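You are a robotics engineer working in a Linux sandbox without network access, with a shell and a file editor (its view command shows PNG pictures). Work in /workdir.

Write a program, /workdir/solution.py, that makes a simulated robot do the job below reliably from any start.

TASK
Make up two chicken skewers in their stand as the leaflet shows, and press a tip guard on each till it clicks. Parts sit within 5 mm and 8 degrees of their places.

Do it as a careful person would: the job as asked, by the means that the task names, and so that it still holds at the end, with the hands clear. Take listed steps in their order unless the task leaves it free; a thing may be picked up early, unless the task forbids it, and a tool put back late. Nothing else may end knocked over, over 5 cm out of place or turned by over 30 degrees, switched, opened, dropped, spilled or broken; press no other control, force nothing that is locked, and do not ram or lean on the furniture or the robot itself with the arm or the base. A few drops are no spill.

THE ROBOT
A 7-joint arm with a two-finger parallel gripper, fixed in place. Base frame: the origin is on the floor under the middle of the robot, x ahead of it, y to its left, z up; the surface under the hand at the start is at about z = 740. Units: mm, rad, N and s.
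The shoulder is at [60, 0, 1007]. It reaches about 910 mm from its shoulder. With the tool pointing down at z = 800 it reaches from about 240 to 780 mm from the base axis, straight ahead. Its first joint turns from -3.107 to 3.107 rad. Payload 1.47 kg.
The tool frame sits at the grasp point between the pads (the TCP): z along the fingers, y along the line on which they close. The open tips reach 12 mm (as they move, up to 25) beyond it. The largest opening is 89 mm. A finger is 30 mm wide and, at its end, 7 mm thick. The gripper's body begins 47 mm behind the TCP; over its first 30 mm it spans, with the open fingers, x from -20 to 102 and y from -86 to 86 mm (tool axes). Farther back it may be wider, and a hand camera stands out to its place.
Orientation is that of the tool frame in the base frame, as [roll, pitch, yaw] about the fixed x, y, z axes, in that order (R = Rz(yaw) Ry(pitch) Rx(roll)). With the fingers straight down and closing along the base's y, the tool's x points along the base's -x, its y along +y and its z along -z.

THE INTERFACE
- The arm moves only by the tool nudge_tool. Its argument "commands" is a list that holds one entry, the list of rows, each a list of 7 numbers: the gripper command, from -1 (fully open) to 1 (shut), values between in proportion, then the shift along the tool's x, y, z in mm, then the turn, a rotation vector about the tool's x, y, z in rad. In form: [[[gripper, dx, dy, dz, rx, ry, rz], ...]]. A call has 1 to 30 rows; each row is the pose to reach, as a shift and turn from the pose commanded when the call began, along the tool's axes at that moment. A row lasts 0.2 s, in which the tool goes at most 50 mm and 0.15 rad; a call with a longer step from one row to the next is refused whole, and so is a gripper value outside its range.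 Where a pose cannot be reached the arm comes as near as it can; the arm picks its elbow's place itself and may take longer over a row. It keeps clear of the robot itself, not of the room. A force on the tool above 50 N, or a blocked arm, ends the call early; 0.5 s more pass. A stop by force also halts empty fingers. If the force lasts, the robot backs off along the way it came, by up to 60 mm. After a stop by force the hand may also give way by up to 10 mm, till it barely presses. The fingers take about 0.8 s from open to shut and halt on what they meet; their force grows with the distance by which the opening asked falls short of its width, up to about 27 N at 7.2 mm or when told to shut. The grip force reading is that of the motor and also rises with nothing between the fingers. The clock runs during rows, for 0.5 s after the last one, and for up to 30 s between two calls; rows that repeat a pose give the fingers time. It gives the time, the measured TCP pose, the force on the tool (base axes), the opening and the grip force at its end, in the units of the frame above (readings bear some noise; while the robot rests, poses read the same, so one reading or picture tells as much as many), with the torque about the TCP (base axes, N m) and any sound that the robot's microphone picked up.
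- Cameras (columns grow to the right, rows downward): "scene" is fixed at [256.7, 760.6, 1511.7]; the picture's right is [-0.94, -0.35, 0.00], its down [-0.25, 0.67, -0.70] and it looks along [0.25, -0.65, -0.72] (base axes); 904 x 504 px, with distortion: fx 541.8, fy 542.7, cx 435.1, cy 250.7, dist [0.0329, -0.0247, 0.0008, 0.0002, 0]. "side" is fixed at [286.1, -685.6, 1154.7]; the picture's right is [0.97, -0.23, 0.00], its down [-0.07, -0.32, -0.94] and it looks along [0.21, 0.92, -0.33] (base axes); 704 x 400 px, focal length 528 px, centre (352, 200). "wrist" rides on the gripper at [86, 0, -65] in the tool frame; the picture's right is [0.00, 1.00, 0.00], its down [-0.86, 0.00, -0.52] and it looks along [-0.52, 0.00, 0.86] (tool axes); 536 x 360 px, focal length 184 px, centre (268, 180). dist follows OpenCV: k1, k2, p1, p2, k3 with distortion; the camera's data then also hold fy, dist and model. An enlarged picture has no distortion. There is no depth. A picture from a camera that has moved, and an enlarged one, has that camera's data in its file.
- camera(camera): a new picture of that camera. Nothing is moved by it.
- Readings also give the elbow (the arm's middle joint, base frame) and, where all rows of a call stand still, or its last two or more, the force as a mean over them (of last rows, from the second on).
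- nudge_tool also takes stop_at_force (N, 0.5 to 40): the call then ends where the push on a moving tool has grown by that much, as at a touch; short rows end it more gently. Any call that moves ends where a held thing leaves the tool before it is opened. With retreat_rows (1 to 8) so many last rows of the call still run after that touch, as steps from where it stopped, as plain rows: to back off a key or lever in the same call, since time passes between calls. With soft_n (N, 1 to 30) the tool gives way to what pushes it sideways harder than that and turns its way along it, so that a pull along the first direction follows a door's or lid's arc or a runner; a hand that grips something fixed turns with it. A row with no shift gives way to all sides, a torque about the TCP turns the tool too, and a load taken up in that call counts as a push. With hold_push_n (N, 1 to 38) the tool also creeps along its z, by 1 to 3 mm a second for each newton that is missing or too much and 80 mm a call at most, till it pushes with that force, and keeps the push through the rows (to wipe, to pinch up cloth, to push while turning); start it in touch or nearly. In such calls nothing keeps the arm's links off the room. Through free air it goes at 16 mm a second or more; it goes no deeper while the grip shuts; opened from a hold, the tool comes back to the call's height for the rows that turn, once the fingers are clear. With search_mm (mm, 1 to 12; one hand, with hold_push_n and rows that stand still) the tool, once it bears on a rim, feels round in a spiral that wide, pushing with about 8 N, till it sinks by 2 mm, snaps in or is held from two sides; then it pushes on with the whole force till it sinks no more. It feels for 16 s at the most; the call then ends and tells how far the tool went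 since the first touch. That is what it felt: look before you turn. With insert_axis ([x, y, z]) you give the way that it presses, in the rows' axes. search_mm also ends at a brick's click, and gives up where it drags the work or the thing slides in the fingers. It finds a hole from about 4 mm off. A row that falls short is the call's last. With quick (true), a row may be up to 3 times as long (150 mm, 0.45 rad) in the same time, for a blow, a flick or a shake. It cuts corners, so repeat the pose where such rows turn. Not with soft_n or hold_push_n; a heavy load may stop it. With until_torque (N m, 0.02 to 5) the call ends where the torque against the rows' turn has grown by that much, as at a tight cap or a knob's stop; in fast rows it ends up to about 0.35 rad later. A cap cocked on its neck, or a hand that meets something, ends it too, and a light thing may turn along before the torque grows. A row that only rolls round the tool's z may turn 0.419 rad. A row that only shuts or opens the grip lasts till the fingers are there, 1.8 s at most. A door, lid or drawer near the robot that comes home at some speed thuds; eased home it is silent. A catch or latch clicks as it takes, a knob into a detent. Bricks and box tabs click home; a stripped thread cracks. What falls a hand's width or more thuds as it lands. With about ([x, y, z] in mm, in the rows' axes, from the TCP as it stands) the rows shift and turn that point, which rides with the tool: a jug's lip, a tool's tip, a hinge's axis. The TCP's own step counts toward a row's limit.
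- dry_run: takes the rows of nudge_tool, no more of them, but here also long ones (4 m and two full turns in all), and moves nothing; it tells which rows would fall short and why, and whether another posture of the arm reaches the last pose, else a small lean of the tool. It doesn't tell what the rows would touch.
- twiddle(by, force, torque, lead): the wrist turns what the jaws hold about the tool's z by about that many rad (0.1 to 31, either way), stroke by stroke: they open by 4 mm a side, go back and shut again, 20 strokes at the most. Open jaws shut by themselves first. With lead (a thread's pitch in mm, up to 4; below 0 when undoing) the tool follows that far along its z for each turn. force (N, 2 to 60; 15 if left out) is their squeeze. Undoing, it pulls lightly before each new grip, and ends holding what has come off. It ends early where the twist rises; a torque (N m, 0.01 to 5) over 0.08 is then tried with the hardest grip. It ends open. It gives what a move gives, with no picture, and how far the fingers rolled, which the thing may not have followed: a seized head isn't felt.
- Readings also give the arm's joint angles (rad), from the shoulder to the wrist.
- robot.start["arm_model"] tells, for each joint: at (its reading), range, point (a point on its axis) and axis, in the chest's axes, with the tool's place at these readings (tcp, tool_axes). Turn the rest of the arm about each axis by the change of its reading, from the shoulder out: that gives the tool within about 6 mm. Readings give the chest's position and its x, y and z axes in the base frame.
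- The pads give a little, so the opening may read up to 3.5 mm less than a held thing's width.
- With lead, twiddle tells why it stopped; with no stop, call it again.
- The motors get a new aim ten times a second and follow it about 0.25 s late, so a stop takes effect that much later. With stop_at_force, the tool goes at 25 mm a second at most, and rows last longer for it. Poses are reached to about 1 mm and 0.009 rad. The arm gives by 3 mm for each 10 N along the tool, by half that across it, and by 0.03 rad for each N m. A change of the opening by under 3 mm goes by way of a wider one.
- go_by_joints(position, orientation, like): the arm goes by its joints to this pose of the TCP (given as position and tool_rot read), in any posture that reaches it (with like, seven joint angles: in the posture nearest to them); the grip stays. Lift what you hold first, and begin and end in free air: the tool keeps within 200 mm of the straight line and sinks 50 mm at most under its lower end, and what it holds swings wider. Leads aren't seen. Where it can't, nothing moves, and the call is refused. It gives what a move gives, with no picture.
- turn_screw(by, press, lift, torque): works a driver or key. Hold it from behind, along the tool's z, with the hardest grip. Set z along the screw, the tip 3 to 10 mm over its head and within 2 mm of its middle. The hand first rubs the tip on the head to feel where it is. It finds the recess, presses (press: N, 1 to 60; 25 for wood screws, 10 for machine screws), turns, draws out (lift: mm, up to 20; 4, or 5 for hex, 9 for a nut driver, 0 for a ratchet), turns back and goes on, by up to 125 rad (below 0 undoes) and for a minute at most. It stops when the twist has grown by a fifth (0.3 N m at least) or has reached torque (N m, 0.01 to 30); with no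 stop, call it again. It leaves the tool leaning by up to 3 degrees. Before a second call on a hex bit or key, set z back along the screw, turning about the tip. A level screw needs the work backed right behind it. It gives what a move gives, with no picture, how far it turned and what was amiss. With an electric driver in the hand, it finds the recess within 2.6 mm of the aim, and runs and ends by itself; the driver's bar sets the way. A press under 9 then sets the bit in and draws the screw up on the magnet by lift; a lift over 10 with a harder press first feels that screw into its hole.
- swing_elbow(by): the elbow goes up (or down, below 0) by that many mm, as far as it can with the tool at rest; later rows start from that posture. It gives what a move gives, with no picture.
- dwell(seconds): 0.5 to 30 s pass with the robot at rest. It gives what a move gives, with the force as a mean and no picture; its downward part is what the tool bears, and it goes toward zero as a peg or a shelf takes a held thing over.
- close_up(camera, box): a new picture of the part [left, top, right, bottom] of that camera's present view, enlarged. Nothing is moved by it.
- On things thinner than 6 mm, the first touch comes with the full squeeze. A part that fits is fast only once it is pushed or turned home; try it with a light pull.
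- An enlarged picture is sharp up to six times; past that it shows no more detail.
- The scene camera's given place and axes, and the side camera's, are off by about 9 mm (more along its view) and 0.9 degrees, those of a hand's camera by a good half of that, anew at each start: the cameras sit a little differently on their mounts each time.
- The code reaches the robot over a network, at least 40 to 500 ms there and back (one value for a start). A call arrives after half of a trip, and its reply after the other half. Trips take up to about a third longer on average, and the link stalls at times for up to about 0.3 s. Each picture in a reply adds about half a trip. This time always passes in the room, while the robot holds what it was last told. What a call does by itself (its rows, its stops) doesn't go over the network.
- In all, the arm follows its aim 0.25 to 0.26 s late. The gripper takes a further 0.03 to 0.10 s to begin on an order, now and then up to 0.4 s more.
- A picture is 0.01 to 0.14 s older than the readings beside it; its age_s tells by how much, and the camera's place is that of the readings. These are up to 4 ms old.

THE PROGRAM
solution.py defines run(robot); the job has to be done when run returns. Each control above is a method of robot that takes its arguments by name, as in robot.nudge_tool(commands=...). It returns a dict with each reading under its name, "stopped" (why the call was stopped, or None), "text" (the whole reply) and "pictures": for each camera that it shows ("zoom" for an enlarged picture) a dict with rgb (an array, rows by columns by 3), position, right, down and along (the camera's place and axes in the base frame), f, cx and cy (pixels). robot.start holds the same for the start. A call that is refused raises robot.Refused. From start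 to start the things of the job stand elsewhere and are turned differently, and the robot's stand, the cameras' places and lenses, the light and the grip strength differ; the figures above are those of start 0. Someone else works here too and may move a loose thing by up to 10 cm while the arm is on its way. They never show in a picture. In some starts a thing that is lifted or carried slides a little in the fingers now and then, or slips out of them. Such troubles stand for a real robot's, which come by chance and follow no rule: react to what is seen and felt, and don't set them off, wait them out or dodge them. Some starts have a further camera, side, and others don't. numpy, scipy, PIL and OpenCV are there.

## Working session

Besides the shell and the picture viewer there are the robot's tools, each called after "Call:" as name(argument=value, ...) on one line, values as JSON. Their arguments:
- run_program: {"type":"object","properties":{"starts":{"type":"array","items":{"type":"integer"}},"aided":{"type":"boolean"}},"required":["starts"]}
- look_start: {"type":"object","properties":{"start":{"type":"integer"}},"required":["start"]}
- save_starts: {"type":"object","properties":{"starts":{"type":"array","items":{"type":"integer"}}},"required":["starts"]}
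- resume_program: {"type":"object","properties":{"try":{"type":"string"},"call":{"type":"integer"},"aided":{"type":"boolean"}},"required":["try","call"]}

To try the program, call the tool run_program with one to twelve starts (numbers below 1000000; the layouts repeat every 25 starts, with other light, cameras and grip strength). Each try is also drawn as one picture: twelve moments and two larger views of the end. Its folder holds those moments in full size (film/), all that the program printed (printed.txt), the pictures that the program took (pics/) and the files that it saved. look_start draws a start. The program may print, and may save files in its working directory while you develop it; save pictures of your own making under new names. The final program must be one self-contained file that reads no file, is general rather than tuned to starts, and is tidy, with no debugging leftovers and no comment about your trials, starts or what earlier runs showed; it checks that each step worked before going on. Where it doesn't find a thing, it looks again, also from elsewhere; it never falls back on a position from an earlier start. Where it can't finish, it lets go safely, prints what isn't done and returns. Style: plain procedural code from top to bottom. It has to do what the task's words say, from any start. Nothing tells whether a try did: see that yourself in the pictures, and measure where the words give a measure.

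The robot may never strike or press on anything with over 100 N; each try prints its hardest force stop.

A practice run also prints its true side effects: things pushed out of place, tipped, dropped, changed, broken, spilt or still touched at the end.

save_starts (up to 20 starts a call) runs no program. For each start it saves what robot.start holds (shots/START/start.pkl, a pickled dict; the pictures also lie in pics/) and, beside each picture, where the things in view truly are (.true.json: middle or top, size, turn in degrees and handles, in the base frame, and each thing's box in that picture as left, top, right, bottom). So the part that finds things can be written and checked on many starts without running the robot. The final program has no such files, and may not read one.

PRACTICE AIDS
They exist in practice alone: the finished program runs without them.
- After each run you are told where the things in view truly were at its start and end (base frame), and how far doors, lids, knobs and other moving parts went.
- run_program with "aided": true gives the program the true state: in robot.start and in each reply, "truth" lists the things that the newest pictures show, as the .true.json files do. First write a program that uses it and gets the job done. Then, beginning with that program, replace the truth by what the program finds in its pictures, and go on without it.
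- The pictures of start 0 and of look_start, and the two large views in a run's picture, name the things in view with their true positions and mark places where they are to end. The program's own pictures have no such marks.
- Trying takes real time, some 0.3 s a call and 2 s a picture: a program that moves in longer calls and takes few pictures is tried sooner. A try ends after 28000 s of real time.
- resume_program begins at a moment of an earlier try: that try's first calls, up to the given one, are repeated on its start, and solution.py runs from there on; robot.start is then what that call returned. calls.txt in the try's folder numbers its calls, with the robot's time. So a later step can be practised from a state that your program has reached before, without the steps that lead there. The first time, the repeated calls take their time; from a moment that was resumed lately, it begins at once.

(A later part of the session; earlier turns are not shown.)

Call:
run_program(starts=[227,213,214,215,216,217,218,219,220,221,223,229], aided=false)

```text
start 227: the program ran to its end; ended at 839 s after 505 calls; force stops 0; side effects: none; picture: runs/042_start227/film.png
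truly, at the start (base frame, mm): steel skewer middle [441.0, -30.0, 771.0], turned -90.0 degrees; chicken cube middle [450.0, 452.0, 770.0], turned 171.0 degrees; green pepper ring middle [307.0, 155.0, 763.0], turned -40.0 degrees; chicken cube middle [542.0, 246.0, 766.0], turned -118.0 degrees; cherry tomato middle [313.0, 233.0, 766.0], turned 86.0 degrees; chicken cube middle [335.0, 366.0, 766.0], turned -34.0 degrees; steel skewer middle [441.0, -90.0, 771.0], turned -90.0 degrees; chicken cube middle [558.0, 357.0, 766.0], turned -53.0 degrees; green pepper ring middle [583.0, 94.0, 763.0], turned -137.0 degrees; chicken cube middle [334.0, 441.0, 766.0], turned 24.0 degrees; cherry tomato middle [368.0, 311.0, 766.0], turned -84.0 degrees; chicken cube middle [302.0, 517.0, 766.0], turned -151.0 degrees; tip guard middle [410.0, 285.0, 763.0], turned 9.0 degrees; tip guard middle [561.0, 193.0, 763.0], turned -107.0 degrees; steel vegetable tray middle [480.0, 90.0, 760.0], turned -90.0 degrees; skewer stand middle [470.0, 290.0, 771.0], turned -90.0 degrees
truly, at the end (base frame, mm): steel skewer middle [470.0, 335.0, 857.0], turned 31.0 degrees; chicken cube middle [470.0, 335.0, 873.0], turned -130.0 degrees; green pepper ring middle [470.0, 246.0, 852.0], turned -100.0 degrees; chicken cube middle [469.0, 335.0, 831.0], turned -90.0 degrees; cherry tomato middle [470.0, 247.0, 897.0], turned 12.0 degrees; chicken cube middle [470.0, 245.0, 873.0], turned -5.0 degrees; steel skewer middle [470.0, 246.0, 857.0], turned -9.0 degrees; chicken cube middle [470.0, 246.0, 831.0], turned -54.0 degrees; green pepper ring middle [469.0, 335.0, 852.0], turned 8.0 degrees; chicken cube middle [470.0, 336.0, 922.0], turned 10.0 degrees; cherry tomato middle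 [469.0, 334.0, 897.0], turned 83.0 degrees; chicken cube middle [471.0, 246.0, 922.0], turned 45.0 degrees; tip guard middle [470.0, 246.0, 951.0], turned 130.0 degrees; tip guard middle [470.0, 335.0, 951.0], turned 163.0 degrees; steel vegetable tray middle [480.0, 90.0, 760.0], turned -90.0 degrees; skewer stand middle [470.0, 290.0, 771.0], turned -90.0 degrees
Both skewers are made up and both tip guards have clicked.

start 213: the program ran to its end; ended at 989 s after 622 calls; force stops 0; side effects: none; picture: runs/042_start213/film.png
truly, at the start (base frame, mm): steel skewer middle [474.0, 291.0, 771.0], turned -45.0 degrees; chicken cube middle [226.0, 418.0, 766.0], turned 152.0 degrees; green pepper ring middle [431.0, 548.0, 763.0], turned 112.0 degrees; chicken cube middle [333.0, 644.0, 766.0], turned 11.0 degrees; cherry tomato middle [444.0, 129.0, 766.0], turned -74.0 degrees; chicken cube middle [277.0, 624.0, 766.0], turned -68.0 degrees; steel skewer middle [517.0, 248.0, 771.0], turned -45.0 degrees; chicken cube middle [38.0, 550.0, 766.0], turned -61.0 degrees; green pepper ring middle [273.0, 300.0, 763.0], turned -29.0 degrees; chicken cube middle [-11.0, 619.0, 766.0], turned -54.0 degrees; cherry tomato middle [166.0, 460.0, 766.0], turned -52.0 degrees; chicken cube middle [103.0, 633.0, 770.0], turned 66.0 degrees; tip guard middle [356.0, 535.0, 763.0], turned 37.0 degrees; tip guard middle [542.0, 161.0, 749.0], turned 158.0 degrees; skewer stand middle [269.0, 537.0, 771.0], turned -45.0 degrees; long green board middle [255.0, 523.0, 756.0], turned -45.0 degrees
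truly, at the end (base frame, mm): steel skewer middle [237.0, 569.0, 857.0], turned -60.0 degrees; chicken cube middle [237.0, 569.0, 831.0], turned 135.0 degrees; green pepper ring middle [237.0, 568.0, 852.0], turned 23.0 degrees; chicken cube middle [236.0, 569.0, 873.0], turned 4.0 degrees; cherry tomato middle [301.0, 505.0, 897.0], turned -134.0 degrees; chicken cube middle [301.0, 506.0, 922.0], turned 90.0 degrees; steel skewer middle [301.0, 506.0, 857.0], turned 50.0 degrees; chicken cube middle [301.0, 505.0, 873.0], turned 40.0 degrees; green pepper ring middle [302.0, 505.0, 852.0], turned 83.0 degrees; chicken cube middle [238.0, 569.0, 922.0], turned 55.0 degrees; cherry tomato middle [237.0, 570.0, 897.0], turned -52.0 degrees; chicken cube middle [300.0, 506.0, 831.0], turned 170.0 degrees; tip guard middle [237.0, 569.0, 951.0], turned -112.0 degrees; tip guard middle [301.0, 506.0, 951.0], turned -8.0 degrees; steel vegetable tray middle [417.0, 403.0, 760.0], turned -45.0 degrees; skewer stand middle [269.0, 537.0, 771.0], turned -45.0 degrees
Both skewers are made up and both tip guards have clicked.

start 214: the program ran to its end; ended at 876 s after 517 calls; force stops 0; side effects: none; picture: runs/042_start214/film.png
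truly, at the start (base frame, mm): steel skewer middle [474.0, 291.0, 771.0], turned -45.0 degrees; chicken cube middle [166.0, 600.0, 766.0], turned -142.0 degrees; green pepper ring middle [291.0, 339.0, 763.0], turned -165.0 degrees; chicken cube middle [288.0, 428.0, 766.0], turned 39.0 degrees; cherry tomato middle [277.0, 656.0, 766.0], turned -172.0 degrees; chicken cube middle [-11.0, 610.0, 766.0], turned -143.0 degrees; steel skewer middle [517.0, 248.0, 771.0], turned -45.0 degrees; chicken cube middle [72.0, 557.0, 766.0], turned -49.0 degrees; green pepper ring middle [289.0, 258.0, 749.0], turned -66.0 degrees; chicken cube middle [151.0, 528.0, 766.0], turned 86.0 degrees; cherry tomato middle [562.0, 212.0, 766.0], turned 11.0 degrees; chicken cube middle [311.0, 611.0, 766.0], turned 48.0 degrees; tip guard middle [512.0, 127.0, 749.0], turned -86.0 degrees; tip guard middle [368.0, 565.0, 763.0], turned -25.0 degrees; steel vegetable tray middle [417.0, 403.0, 760.0], turned -45.0 degrees; skewer stand middle [269.0, 537.0, 771.0], turned -45.0 degrees
truly, at the end (base frame, mm): steel skewer middle [237.0, 569.0, 857.0], turned -90.0 degrees; chicken cube middle [238.0, 570.0, 873.0], turned -85.0 degrees; green pepper ring middle [300.0, 505.0, 852.0], turned -58.0 degrees; chicken cube middle [301.0, 505.0, 831.0], turned 79.0 degrees; cherry tomato middle [236.0, 570.0, 897.0], turned 69.0 degrees; chicken cube middle [300.0, 507.0, 922.0], turned 90.0 degrees; steel skewer middle [300.0, 506.0, 857.0], turned -67.0 degrees; chicken cube middle [237.0, 570.0, 922.0], turned 56.0 degrees; green pepper ring middle [237.0, 570.0, 852.0], turned -141.0 degrees; chicken cube middle [300.0, 505.0, 873.0], turned 40.0 degrees; cherry tomato middle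 [300.0, 507.0, 897.0], turned -65.0 degrees; chicken cube middle [236.0, 570.0, 831.0], turned -45.0 degrees; tip guard middle [300.0, 506.0, 951.0], turned 109.0 degrees; tip guard middle [237.0, 569.0, 951.0], turned -55.0 degrees; skewer stand middle [269.0, 537.0, 771.0], turned -45.0 degrees; long green board middle [255.0, 523.0, 756.0], turned -45.0 degrees
Both skewers are made up and both tip guards have clicked.

start 215: the program ran to its end; ended at 819 s after 552 calls; force stops 0; side effects: none; picture: runs/042_start215/film.png
truly, at the start (base frame, mm): steel skewer middle [510.0, 255.0, 771.0], turned -45.0 degrees; chicken cube middle [328.0, 604.0, 766.0], turned 40.0 degrees; green pepper ring middle [336.0, 209.0, 749.0], turned 18.0 degrees; chicken cube middle [180.0, 507.0, 766.0], turned -175.0 degrees; cherry tomato middle [372.0, 546.0, 766.0], turned 126.0 degrees; chicken cube middle [63.0, 524.0, 766.0], turned 120.0 degrees; steel skewer middle [552.0, 213.0, 771.0], turned -45.0 degrees; chicken cube middle [23.0, 577.0, 766.0], turned 1.0 degrees; green pepper ring middle [293.0, 313.0, 763.0], turned -46.0 degrees; chicken cube middle [92.0, 737.0, 770.0], turned -52.0 degrees; cherry tomato middle [232.0, 445.0, 766.0], turned -41.0 degrees; chicken cube middle [122.0, 583.0, 770.0], turned 57.0 degrees; tip guard middle [175.0, 371.0, 749.0], turned 124.0 degrees; tip guard middle [371.0, 227.0, 763.0], turned -128.0 degrees; steel vegetable tray middle [453.0, 368.0, 760.0], turned -45.0 degrees
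truly, at the end (base frame, mm): steel skewer middle [272.0, 533.0, 857.0], turned -91.0 degrees; chicken cube middle [272.0, 535.0, 831.0], turned -45.0 degrees; green pepper ring middle [336.0, 470.0, 852.0], turned 127.0 degrees; chicken cube middle [337.0, 470.0, 831.0], turned -10.0 degrees; cherry tomato middle [273.0, 532.0, 897.0], turned 67.0 degrees; chicken cube middle [337.0, 470.0, 873.0], turned 40.0 degrees; steel skewer middle [336.0, 470.0, 857.0], turned 52.0 degrees; chicken cube middle [335.0, 469.0, 922.0], turned 90.0 degrees; green pepper ring middle [273.0, 533.0, 852.0], turned 172.0 degrees; chicken cube middle [272.0, 533.0, 922.0], turned 55.0 degrees; cherry tomato middle [336.0, 469.0, 897.0], turned -115.0 degrees; chicken cube middle [273.0, 533.0, 873.0], turned 5.0 degrees; tip guard middle [336.0, 470.0, 951.0], turned 48.0 degrees; tip guard middle [272.0, 533.0, 951.0], turned -99.0 degrees; steel vegetable tray middle [453.0, 368.0, 760.0], turned -45.0 degrees; skewer stand middle [304.0, 502.0, 771.0], turned -45.0 degrees
Both skewers are made up and both tip guards have clicked.

start 216: the program ran to its end; ended at 909 s after 530 calls; force stops 0; side effects: none; picture: runs/042_start216/film.png
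truly, at the start (base frame, mm): steel skewer middle [441.0, -230.0, 771.0], turned -90.0 degrees; chicken cube middle [372.0, 6.0, 766.0], turned -136.0 degrees; green pepper ring middle [393.0, 73.0, 763.0], turned 172.0 degrees; chicken cube middle [283.0, 152.0, 758.0], turned 80.0 degrees; cherry tomato middle [463.0, -86.0, 770.0], turned -82.0 degrees; chicken cube middle [486.0, 340.0, 770.0], turned -2.0 degrees; steel skewer middle [441.0, -290.0, 771.0], turned -90.0 degrees; chicken cube middle [318.0, 101.0, 766.0], turned -173.0 degrees; green pepper ring middle [281.0, -260.0, 752.0], turned 89.0 degrees; chicken cube middle [450.0, 254.0, 770.0], turned -177.0 degrees; cherry tomato middle [322.0, 206.0, 766.0], turned 68.0 degrees; chicken cube middle [320.0, 430.0, 766.0], turned -50.0 degrees; tip guard middle [316.0, -299.0, 763.0], turned -6.0 degrees; tip guard middle [446.0, -365.0, 749.0], turned 16.0 degrees; steel vegetable tray middle [480.0, -110.0, 760.0], turned -90.0 degrees; skewer stand middle [470.0, 90.0, 771.0], turned -90.0 degrees
truly, at the end (base frame, mm): steel skewer middle [470.0, 135.0, 857.0], turned 30.0 degrees; chicken cube middle [471.0, 44.0, 831.0], turned -55.0 degrees; green pepper ring middle [471.0, 136.0, 852.0], turned 58.0 degrees; chicken cube middle [471.0, 135.0, 873.0], turned -130.0 degrees; cherry tomato middle [471.0, 134.0, 897.0], turned 38.0 degrees; chicken cube middle [471.0, 46.0, 873.0], turned -5.0 degrees; steel skewer middle [470.0, 45.0, 857.0], turned -9.0 degrees; chicken cube middle [469.0, 134.0, 831.0], turned -91.0 degrees; green pepper ring middle [471.0, 44.0, 852.0], turned -66.0 degrees; chicken cube middle [470.0, 134.0, 922.0], turned 9.0 degrees; cherry tomato middle [469.0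, 44.0, 897.0], turned -90.0 degrees; chicken cube middle [471.0, 44.0, 922.0], turned 45.0 degrees; tip guard middle [470.0, 135.0, 951.0], turned -36.0 degrees; tip guard middle [470.0, 45.0, 951.0], turned -161.0 degrees; steel vegetable tray middle [480.0, -110.0, 760.0], turned -90.0 degrees; skewer stand middle [470.0, 90.0, 771.0], turned -90.0 degrees
Both skewers are made up and both tip guards have clicked.

start 217: the program ran to its end; ended at 867 s after 524 calls; force stops 0; side effects: none; picture: runs/042_start217/film.png
truly, at the start (base frame, mm): steel skewer middle [441.0, -130.0, 771.0], turned -90.0 degrees; chicken cube middle [321.0, 326.0, 766.0], turned -61.0 degrees; green pepper ring middle [544.0, 78.0, 763.0], turned 172.0 degrees; chicken cube middle [582.0, 282.0, 766.0], turned 146.0 degrees; cherry tomato middle [568.0, -127.0, 766.0], turned -8.0 degrees; chicken cube middle [302.0, 416.0, 766.0], turned 171.0 degrees; steel skewer middle [441.0, -190.0, 771.0], turned -90.0 degrees; chicken cube middle [414.0, 440.0, 770.0], turned -11.0 degrees; green pepper ring middle [416.0, -243.0, 763.0], turned 83.0 degrees; chicken cube middle [502.0, 361.0, 770.0], turned -107.0 degrees; cherry tomato middle [357.0, 235.0, 766.0], turned 73.0 degrees; chicken cube middle [312.0, 502.0, 766.0], turned 58.0 degrees; tip guard middle [560.0, 170.0, 763.0], turned -137.0 degrees; tip guard middle [330.0, 281.0, 763.0], turned 127.0 degrees; skewer stand middle [470.0, 190.0, 771.0], turned -90.0 degrees; long green board middle [450.0, 190.0, 756.0], turned -90.0 degrees
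truly, at the end (base frame, mm): steel skewer middle [470.0, 235.0, 857.0], turned 31.0 degrees; chicken cube middle [470.0, 234.0, 873.0], turned -40.0 degrees; green pepper ring middle [470.0, 236.0, 852.0], turned 38.0 degrees; chicken cube middle [469.0, 236.0, 831.0], turned -90.0 degrees; cherry tomato middle [469.0, 146.0, 897.0], turned 22.0 degrees; chicken cube middle [470.0, 235.0, 922.0], turned 10.0 degrees; steel skewer middle [470.0, 145.0, 857.0], turned -7.0 degrees; chicken cube middle [469.0, 146.0, 873.0], turned -5.0 degrees; green pepper ring middle [470.0, 146.0, 852.0], turned -37.0 degrees; chicken cube middle [470.0, 146.0, 831.0], turned 36.0 degrees; cherry tomato middle [469.0, 236.0, 897.0], turned 133.0 degrees; chicken cube middle [470.0, 144.0, 922.0], turned 45.0 degrees; tip guard middle [470.0, 236.0, 951.0], turned -47.0 degrees; tip guard middle [470.0, 145.0, 951.0], turned -158.0 degrees; steel vegetable tray middle [480.0, -10.0, 760.0], turned -90.0 degrees; skewer stand middle [470.0, 190.0, 771.0], turned -90.0 degrees
Both skewers are made up and both tip guards have clicked.

start 218: the program ran to its end; ended at 1102 s after 609 calls; force stops 0; side effects: none; picture: runs/042_start218/film.png
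truly, at the start (base frame, mm): steel skewer middle [397.0, -439.0, 771.0], turned -135.0 degrees; chicken cube middle [732.0, -65.0, 770.0], turned -160.0 degrees; green pepper ring middle [389.0, -359.0, 763.0], turned 156.0 degrees; chicken cube middle [492.0, -167.0, 766.0], turned -171.0 degrees; cherry tomato middle [278.0, -482.0, 766.0], turned -43.0 degrees; chicken cube middle [757.0, -263.0, 766.0], turned 147.0 degrees; steel skewer middle [354.0, -482.0, 771.0], turned -135.0 degrees; chicken cube middle [671.0, 6.0, 766.0], turned -122.0 degrees; green pepper ring middle [387.0, -228.0, 754.0], turned 41.0 degrees; chicken cube middle [878.0, -21.0, 770.0], turned -142.0 degrees; cherry tomato middle [552.0, -206.0, 766.0], turned 134.0 degrees; chicken cube middle [646.0, -88.0, 766.0], turned 1.0 degrees; tip guard middle [617.0, -443.0, 763.0], turned 105.0 degrees; tip guard middle [339.0, -308.0, 763.0], turned -171.0 degrees
truly, at the end (base frame, mm): steel skewer middle [676.0, -202.0, 857.0], turned -117.0 degrees; chicken cube middle [611.0, -264.0, 831.0], turned -101.0 degrees; green pepper ring middle [612.0, -265.0, 852.0], turned -143.0 degrees; chicken cube middle [610.0, -266.0, 873.0], turned -50.0 degrees; cherry tomato middle [611.0, -266.0, 897.0], turned 170.0 degrees; chicken cube middle [675.0, -203.0, 873.0], turned 10.0 degrees; steel skewer middle [611.0, -265.0, 857.0], turned -38.0 degrees; chicken cube middle [675.0, -202.0, 922.0], turned -35.0 degrees; green pepper ring middle [675.0, -203.0, 852.0], turned -148.0 degrees; chicken cube middle [611.0, -265.0, 922.0], turned 180.0 degrees; cherry tomato middle [676.0, -201.0, 897.0], turned -145.0 degrees; chicken cube middle [675.0, -202.0, 831.0], turned -45.0 degrees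; tip guard middle [676.0, -202.0, 951.0], turned 166.0 degrees; tip guard middle [612.0, -265.0, 951.0], turned -37.0 degrees; skewer stand middle [643.0, -234.0, 771.0], turned -135.0 degrees; long green board middle [629.0, -219.0, 756.0], turned -135.0 degrees
Both skewers are made up and both tip guards have clicked.

start 219: the program ran to its end; ended at 1018 s after 566 calls; force stops 0; side effects: none; picture: runs/042_start219/film.png
truly, at the start (base frame, mm): steel skewer middle [441.0, -80.0, 771.0], turned -90.0 degrees; chicken cube middle [352.0, 284.0, 766.0], turned 7.0 degrees; green pepper ring middle [372.0, 193.0, 763.0], turned -178.0 degrees; chicken cube middle [575.0, 243.0, 766.0], turned -106.0 degrees; cherry tomato middle [308.0, 213.0, 766.0], turned -69.0 degrees; chicken cube middle [546.0, 335.0, 766.0], turned -75.0 degrees; steel skewer middle [441.0, -140.0, 771.0], turned -90.0 degrees; chicken cube middle [340.0, 357.0, 766.0], turned 99.0 degrees; green pepper ring middle [348.0, 122.0, 763.0], turned 70.0 degrees; chicken cube middle [486.0, 556.0, 770.0], turned -97.0 degrees; cherry tomato middle [372.0, 11.0, 766.0], turned 71.0 degrees; chicken cube middle [321.0, 447.0, 766.0], turned 36.0 degrees; tip guard middle [307.0, -17.0, 763.0], turned 95.0 degrees; tip guard middle [584.0, 183.0, 763.0], turned 28.0 degrees; skewer stand middle [470.0, 240.0, 771.0], turned -90.0 degrees; long green board middle [450.0, 240.0, 756.0], turned -90.0 degrees
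truly, at the end (base frame, mm): steel skewer middle [470.0, 285.0, 857.0], turned 46.0 degrees; chicken cube middle [469.0, 285.0, 873.0], turned -40.0 degrees; green pepper ring middle [471.0, 285.0, 852.0], turned 106.0 degrees; chicken cube middle [469.0, 286.0, 831.0], turned -90.0 degrees; cherry tomato middle [470.0, 285.0, 897.0], turned -173.0 degrees; chicken cube middle [471.0, 196.0, 831.0], turned 126.0 degrees; steel skewer middle [470.0, 195.0, 857.0], turned -8.0 degrees; chicken cube middle [470.0, 194.0, 873.0], turned -6.0 degrees; green pepper ring middle [470.0, 195.0, 852.0], turned -51.0 degrees; chicken cube middle [469.0, 196.0, 922.0], turned 44.0 degrees; cherry tomato middle [469.0, 195.0, 897.0], turned -168.0 degrees; chicken cube middle [469.0, 285.0, 922.0], turned 10.0 degrees; tip guard middle [470.0, 195.0, 951.0], turned 16.0 degrees; tip guard middle [470.0, 285.0, 951.0], turned -108.0 degrees; skewer stand middle [470.0, 240.0, 771.0], turned -90.0 degrees; long green board middle [450.0, 240.0, 756.0], turned -90.0 degrees
Both skewers are made up and both tip guards have clicked.

start 220: the program ran to its end; ended at 1025 s after 534 calls; force stops 0; side effects: none; picture: runs/042_start220/film.png
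truly, at the start (base frame, mm): steel skewer middle [441.0, -130.0, 771.0], turned -90.0 degrees; chicken cube middle [542.0, 250.0, 766.0], turned 66.0 degrees; green pepper ring middle [381.0, -58.0, 763.0], turned 83.0 degrees; chicken cube middle [328.0, 541.0, 766.0], turned -130.0 degrees; cherry tomato middle [571.0, 18.0, 766.0], turned 166.0 degrees; chicken cube middle [396.0, 351.0, 770.0], turned 5.0 degrees; steel skewer middle [441.0, -190.0, 771.0], turned -90.0 degrees; chicken cube middle [320.0, 294.0, 766.0], turned -170.0 degrees; green pepper ring middle [340.0, 69.0, 763.0], turned -140.0 degrees; chicken cube middle [486.0, 506.0, 770.0], turned -97.0 degrees; cherry tomato middle [504.0, 48.0, 770.0], turned 19.0 degrees; chicken cube middle [317.0, 409.0, 766.0], turned 87.0 degrees; tip guard middle [278.0, 119.0, 749.0], turned -70.0 degrees; tip guard middle [301.0, 161.0, 763.0], turned 29.0 degrees; steel vegetable tray middle [480.0, -10.0, 760.0], turned -90.0 degrees; skewer stand middle [470.0, 190.0, 771.0], turned -90.0 degrees
truly, at the end (base frame, mm): steel skewer middle [470.0, 235.0, 857.0], turned 31.0 degrees; chicken cube middle [470.0, 235.0, 831.0], turned -180.0 degrees; green pepper ring middle [469.0, 144.0, 852.0], turned 22.0 degrees; chicken cube middle [471.0, 144.0, 922.0], turned 45.0 degrees; cherry tomato middle [470.0, 144.0, 897.0], turned 107.0 degrees; chicken cube middle [470.0, 235.0, 873.0], turned -40.0 degrees; steel skewer middle [470.0, 145.0, 857.0], turned -132.0 degrees; chicken cube middle [469.0, 145.0, 831.0], turned -55.0 degrees; green pepper ring middle [470.0, 235.0, 852.0], turned 97.0 degrees; chicken cube middle [470.0, 235.0, 922.0], turned 11.0 degrees; cherry tomato middle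 [471.0, 235.0, 897.0], turned -132.0 degrees; chicken cube middle [469.0, 145.0, 873.0], turned -5.0 degrees; tip guard middle [470.0, 235.0, 951.0], turned 49.0 degrees; tip guard middle [470.0, 145.0, 951.0], turned -32.0 degrees; chicken skewers leaflet middle [718.0, 136.0, 873.0], turned -91.0 degrees; steel vegetable tray middle [480.0, -10.0, 760.0], turned -90.0 degrees
Both skewers are made up and both tip guards have clicked.

start 221: the program ran to its end; ended at 941 s after 567 calls; force stops 0; side effects: none; picture: runs/042_start221/film.png
truly, at the start (base frame, mm): steel skewer middle [441.0, -80.0, 771.0], turned -90.0 degrees; chicken cube middle [546.0, 260.0, 766.0], turned 131.0 degrees; green pepper ring middle [361.0, -10.0, 763.0], turned -10.0 degrees; chicken cube middle [372.0, 348.0, 766.0], turned -103.0 degrees; cherry tomato middle [326.0, 198.0, 766.0], turned -106.0 degrees; chicken cube middle [320.0, 395.0, 766.0], turned -39.0 degrees; steel skewer middle [441.0, -140.0, 771.0], turned -90.0 degrees; chicken cube middle [339.0, 250.0, 766.0], turned 178.0 degrees; green pepper ring middle [572.0, 94.0, 763.0], turned 85.0 degrees; chicken cube middle [561.0, 311.0, 766.0], turned -73.0 degrees; cherry tomato middle [380.0, 107.0, 766.0], turned 0.0 degrees; chicken cube middle [326.0, 473.0, 766.0], turned -156.0 degrees; tip guard middle [545.0, 199.0, 763.0], turned 110.0 degrees; tip guard middle [281.0, 234.0, 749.0], turned -110.0 degrees; skewer stand middle [470.0, 240.0, 771.0], turned -90.0 degrees; steel vegetable tray middle [480.0, 40.0, 760.0], turned -90.0 degrees
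truly, at the end (base frame, mm): steel skewer middle [470.0, 285.0, 857.0], turned -29.0 degrees; chicken cube middle [470.0, 286.0, 831.0], turned -90.0 degrees; green pepper ring middle [471.0, 194.0, 852.0], turned -84.0 degrees; chicken cube middle [470.0, 284.0, 873.0], turned -40.0 degrees; cherry tomato middle [470.0, 195.0, 897.0], turned -61.0 degrees; chicken cube middle [470.0, 285.0, 922.0], turned 10.0 degrees; steel skewer middle [470.0, 195.0, 857.0], turned -6.0 degrees; chicken cube middle [470.0, 195.0, 873.0], turned -5.0 degrees; green pepper ring middle [471.0, 286.0, 852.0], turned -155.0 degrees; chicken cube middle [470.0, 196.0, 831.0], turned -55.0 degrees; cherry tomato middle [471.0, 285.0, 897.0], turned -28.0 degrees; chicken cube middle [471.0, 194.0, 922.0], turned 45.0 degrees; tip guard middle [470.0, 285.0, 951.0], turned 95.0 degrees; tip guard middle [470.0, 195.0, 951.0], turned -170.0 degrees; skewer stand middle [470.0, 240.0, 771.0], turned -90.0 degrees; long green board middle [450.0, 240.0, 756.0], turned -90.0 degrees
Both skewers are made up and both tip guards have clicked.

start 223: the program ran to its end; ended at 781 s after 509 calls; force stops 0; side effects: none; picture: runs/042_start223/film.png
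truly, at the start (base frame, mm): steel skewer middle [391.0, -80.0, 771.0], turned -90.0 degrees; chicken cube middle [413.0, 411.0, 770.0], turned -115.0 degrees; green pepper ring middle [260.0, -111.0, 763.0], turned 154.0 degrees; chicken cube middle [281.0, 505.0, 766.0], turned -89.0 degrees; cherry tomato middle [496.0, 170.0, 766.0], turned 109.0 degrees; chicken cube middle [513.0, 273.0, 766.0], turned -150.0 degrees; steel skewer middle [391.0, -140.0, 771.0], turned -90.0 degrees; chicken cube middle [339.0, 269.0, 766.0], turned -29.0 degrees; green pepper ring middle [402.0, -13.0, 767.0], turned 102.0 degrees; chicken cube middle [262.0, 405.0, 766.0], turned -85.0 degrees; cherry tomato middle [320.0, 93.0, 766.0], turned 50.0 degrees; chicken cube middle [512.0, 327.0, 766.0], turned -65.0 degrees; tip guard middle [303.0, 210.0, 763.0], turned 127.0 degrees; tip guard middle [306.0, 159.0, 763.0], turned 31.0 degrees; steel meat tray middle [400.0, 490.0, 760.0], turned -90.0 degrees; skewer stand middle [420.0, 240.0, 771.0], turned -90.0 degrees
truly, at the end (base frame, mm): steel skewer middle [420.0, 285.0, 857.0], turned -119.0 degrees; chicken cube middle [419.0, 195.0, 873.0], turned -5.0 degrees; green pepper ring middle [420.0, 194.0, 852.0], turned 141.0 degrees; chicken cube middle [419.0, 195.0, 922.0], turned 45.0 degrees; cherry tomato middle [420.0, 284.0, 897.0], turned 18.0 degrees; chicken cube middle [420.0, 285.0, 831.0], turned -90.0 degrees; steel skewer middle [420.0, 195.0, 857.0], turned -7.0 degrees; chicken cube middle [420.0, 285.0, 873.0], turned -40.0 degrees; green pepper ring middle [419.0, 285.0, 852.0], turned 116.0 degrees; chicken cube middle [419.0, 286.0, 922.0], turned 10.0 degrees; cherry tomato middle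 [420.0, 194.0, 897.0], turned 19.0 degrees; chicken cube middle [419.0, 195.0, 831.0], turned -55.0 degrees; tip guard middle [420.0, 285.0, 951.0], turned -98.0 degrees; tip guard middle [420.0, 195.0, 951.0], turned -30.0 degrees; steel vegetable tray middle [430.0, 40.0, 760.0], turned -90.0 degrees; skewer stand middle [420.0, 240.0, 771.0], turned -90.0 degrees
Both skewers are made up and both tip guards have clicked.

start 229: the program ran to its end; ended at 787 s after 539 calls; force stops 0; side effects: none; picture: runs/042_start229/film.png
truly, at the start (base frame, mm): steel skewer middle [441.0, -130.0, 771.0], turned -90.0 degrees; chicken cube middle [324.0, 101.0, 766.0], turned -136.0 degrees; green pepper ring middle [559.0, 137.0, 763.0], turned -35.0 degrees; chicken cube middle [500.0, 373.0, 770.0], turned -56.0 degrees; cherry tomato middle [389.0, 108.0, 766.0], turned -38.0 degrees; chicken cube middle [351.0, 211.0, 766.0], turned -8.0 degrees; steel skewer middle [441.0, -190.0, 771.0], turned -90.0 degrees; chicken cube middle [356.0, 161.0, 766.0], turned 10.0 degrees; green pepper ring middle [281.0, -232.0, 752.0], turned -88.0 degrees; chicken cube middle [553.0, 215.0, 766.0], turned 39.0 degrees; cherry tomato middle [286.0, 202.0, 752.0], turned 163.0 degrees; chicken cube middle [314.0, 361.0, 766.0], turned 113.0 degrees; tip guard middle [375.0, 265.0, 763.0], turned -37.0 degrees; tip guard middle [282.0, -2.0, 749.0], turned 51.0 degrees; steel meat tray middle [450.0, 440.0, 760.0], turned -90.0 degrees; skewer stand middle [470.0, 190.0, 771.0], turned -90.0 degrees
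truly, at the end (base frame, mm): steel skewer middle [470.0, 235.0, 857.0], turned -149.0 degrees; chicken cube middle [470.0, 146.0, 873.0], turned -5.0 degrees; green pepper ring middle [471.0, 235.0, 852.0], turned 97.0 degrees; chicken cube middle [471.0, 145.0, 922.0], turned 45.0 degrees; cherry tomato middle [470.0, 236.0, 897.0], turned -97.0 degrees; chicken cube middle [470.0, 235.0, 873.0], turned -40.0 degrees; steel skewer middle [470.0, 145.0, 857.0], turned -6.0 degrees; chicken cube middle [470.0, 145.0, 831.0], turned -146.0 degrees; green pepper ring middle [470.0, 145.0, 852.0], turned -157.0 degrees; chicken cube middle [471.0, 235.0, 831.0], turned 90.0 degrees; cherry tomato middle [470.0, 145.0, 897.0], turned -77.0 degrees; chicken cube middle [470.0, 236.0, 922.0], turned 10.0 degrees; tip guard middle [470.0, 235.0, 951.0], turned -22.0 degrees; tip guard middle [470.0, 145.0, 951.0], turned 171.0 degrees; steel vegetable tray middle [480.0, -10.0, 760.0], turned -90.0 degrees; skewer stand middle [470.0, 190.0, 771.0], turned -90.0 degrees
Both skewers are made up and both tip guards have clicked.
```

View /workdir/runs/042_start227/film.png

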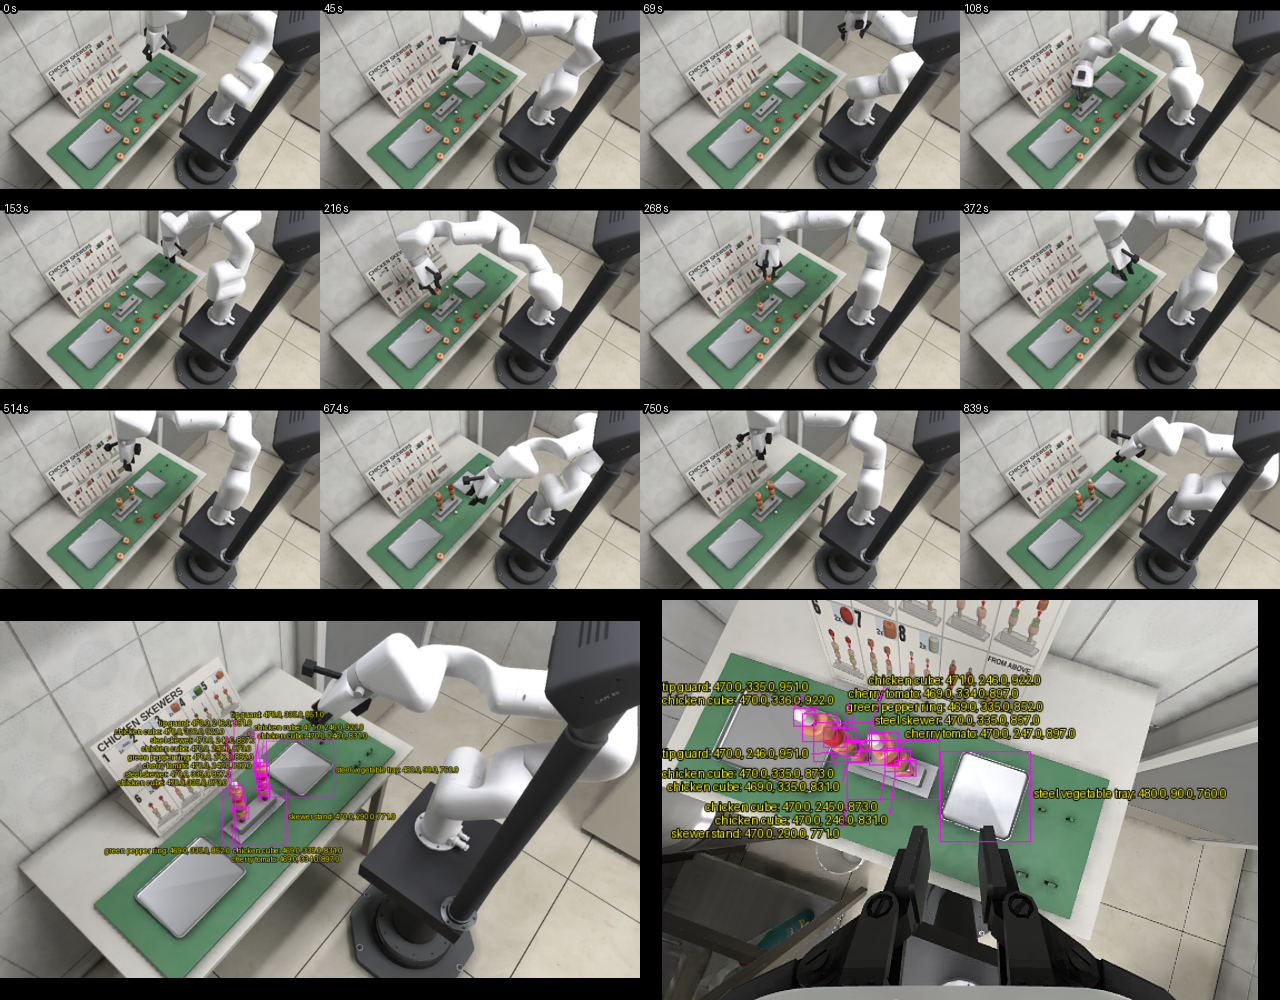

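```bash
cd /workdir && cat > seq.py <<'E'
import glob,re,sys
for d in sorted(glob.glob('runs/%s_*'%sys.argv[1])):
    s=''.join({'nudge_tool':'n','go_by_joints':'g','close_up':'c'}.get(l.split()[-1],'') for l in open(d+'/calls.txt'))
    s=re.sub('g+','g',s)
    s=s.replace('ngncnncnn','P')
    s=re.sub('gncn{6,8}(?=g)','D',s)
    s=re.sub('(gc)+',lambda m:str(len(m[0])//2),s)
    print(d[-3:],s.count('PD'),s.replace('PD','.'))
E
python seq.py 042; python seq.py 037; cmp solution.py final_v2.py
```

```text
213 14 28.16.7Pgnn16P20.11.7.7.7.7.7.7.7.7.7.7.3n
214 14 28.10.7.11.7.7.7.7.7.7.7.7.7.7.3n
215 14 28.10.7.7.7ngncnnnnn6.7.7.7.7.7.6.7.7.14.3n
216 14 29.10.7ngncn6.7.7.7.7.7.7.7.7.7.7.7.3n
217 14 29.10.7.7.7.7.7.7.7.7ngncn6.7.7.7.7.3n
218 14 27.10.6Pn7.10.7.7.6.7ngncnnnnn6.7Pn20.6.7.5.6.6.3n
219 14 29P25.10.7.7.7.7.7.7.7.7.7.7.7.7.3n
220 14 29.10.7.11.7.7.7ngncn6.7.7.7.7.7.7.7.3n
221 14 29.10.7.7Pn22.7.7.7.7.7.7.7.7.7.10.3n
223 14 29.10.7.7.7.7.7.7.7.7.7.7.7.7.3n
227 14 28.10.7.7.7.7.7.7.7.7.7.7.7.7.3n
229 14 29.10.7.7.7.7.7.7.7.7.7.19.7.7.3n
200 14 28.10.7.11.7.7.7.7.7.7.7.7.7.7ngncnnnnn6.3n
201 14 28.10.11.7Pgnnnnn5.7.7.7.7.7.7.7.7.7.7.3n
202 13 28Pn25.10.7.7.7.7.7.7.7.7ngncnnnnn6.7.7.7.7ngnncnncnnnnn
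203 14 28.10.7Pgnnnnn5Pgnnnnn5.7.7.7.7.7.7.7.7.7.7.7.3n
204 14 29.10.7.7.7ngncn6.7.7.7.7.7P22.7.19.7.7.3n
205 14 28.10.7Pgnnnnn5Pgnnnnn9.11.7.7.7.7.7P22.7.7.6P21.7.6.3n
206 13 29.10.7.7.7.7.7.7.7.7.7.7.7.7Pgncnnncnnnnnnn3n
207 14 28.10.7Pgnnnnn5.7.7.7.7.6.7.7.7.7.7.7.3n
208 14 28.10.19.15.7.7.7.7.7.7.6.7.7.11.3n
209 13 29.10.7ngncnnn4.7.7.7.7.7.7ngnncnncnnD7.7ngncnnnnn6.7.7.9.3n
210 14 29.10.7.7.7.7.7.7.7.7.7.31.7.19.3n
211 14 28.10.7.7Pgnnnnn5.7.7.7.7ngncn6.7.7.7.7.7.7.3n
```

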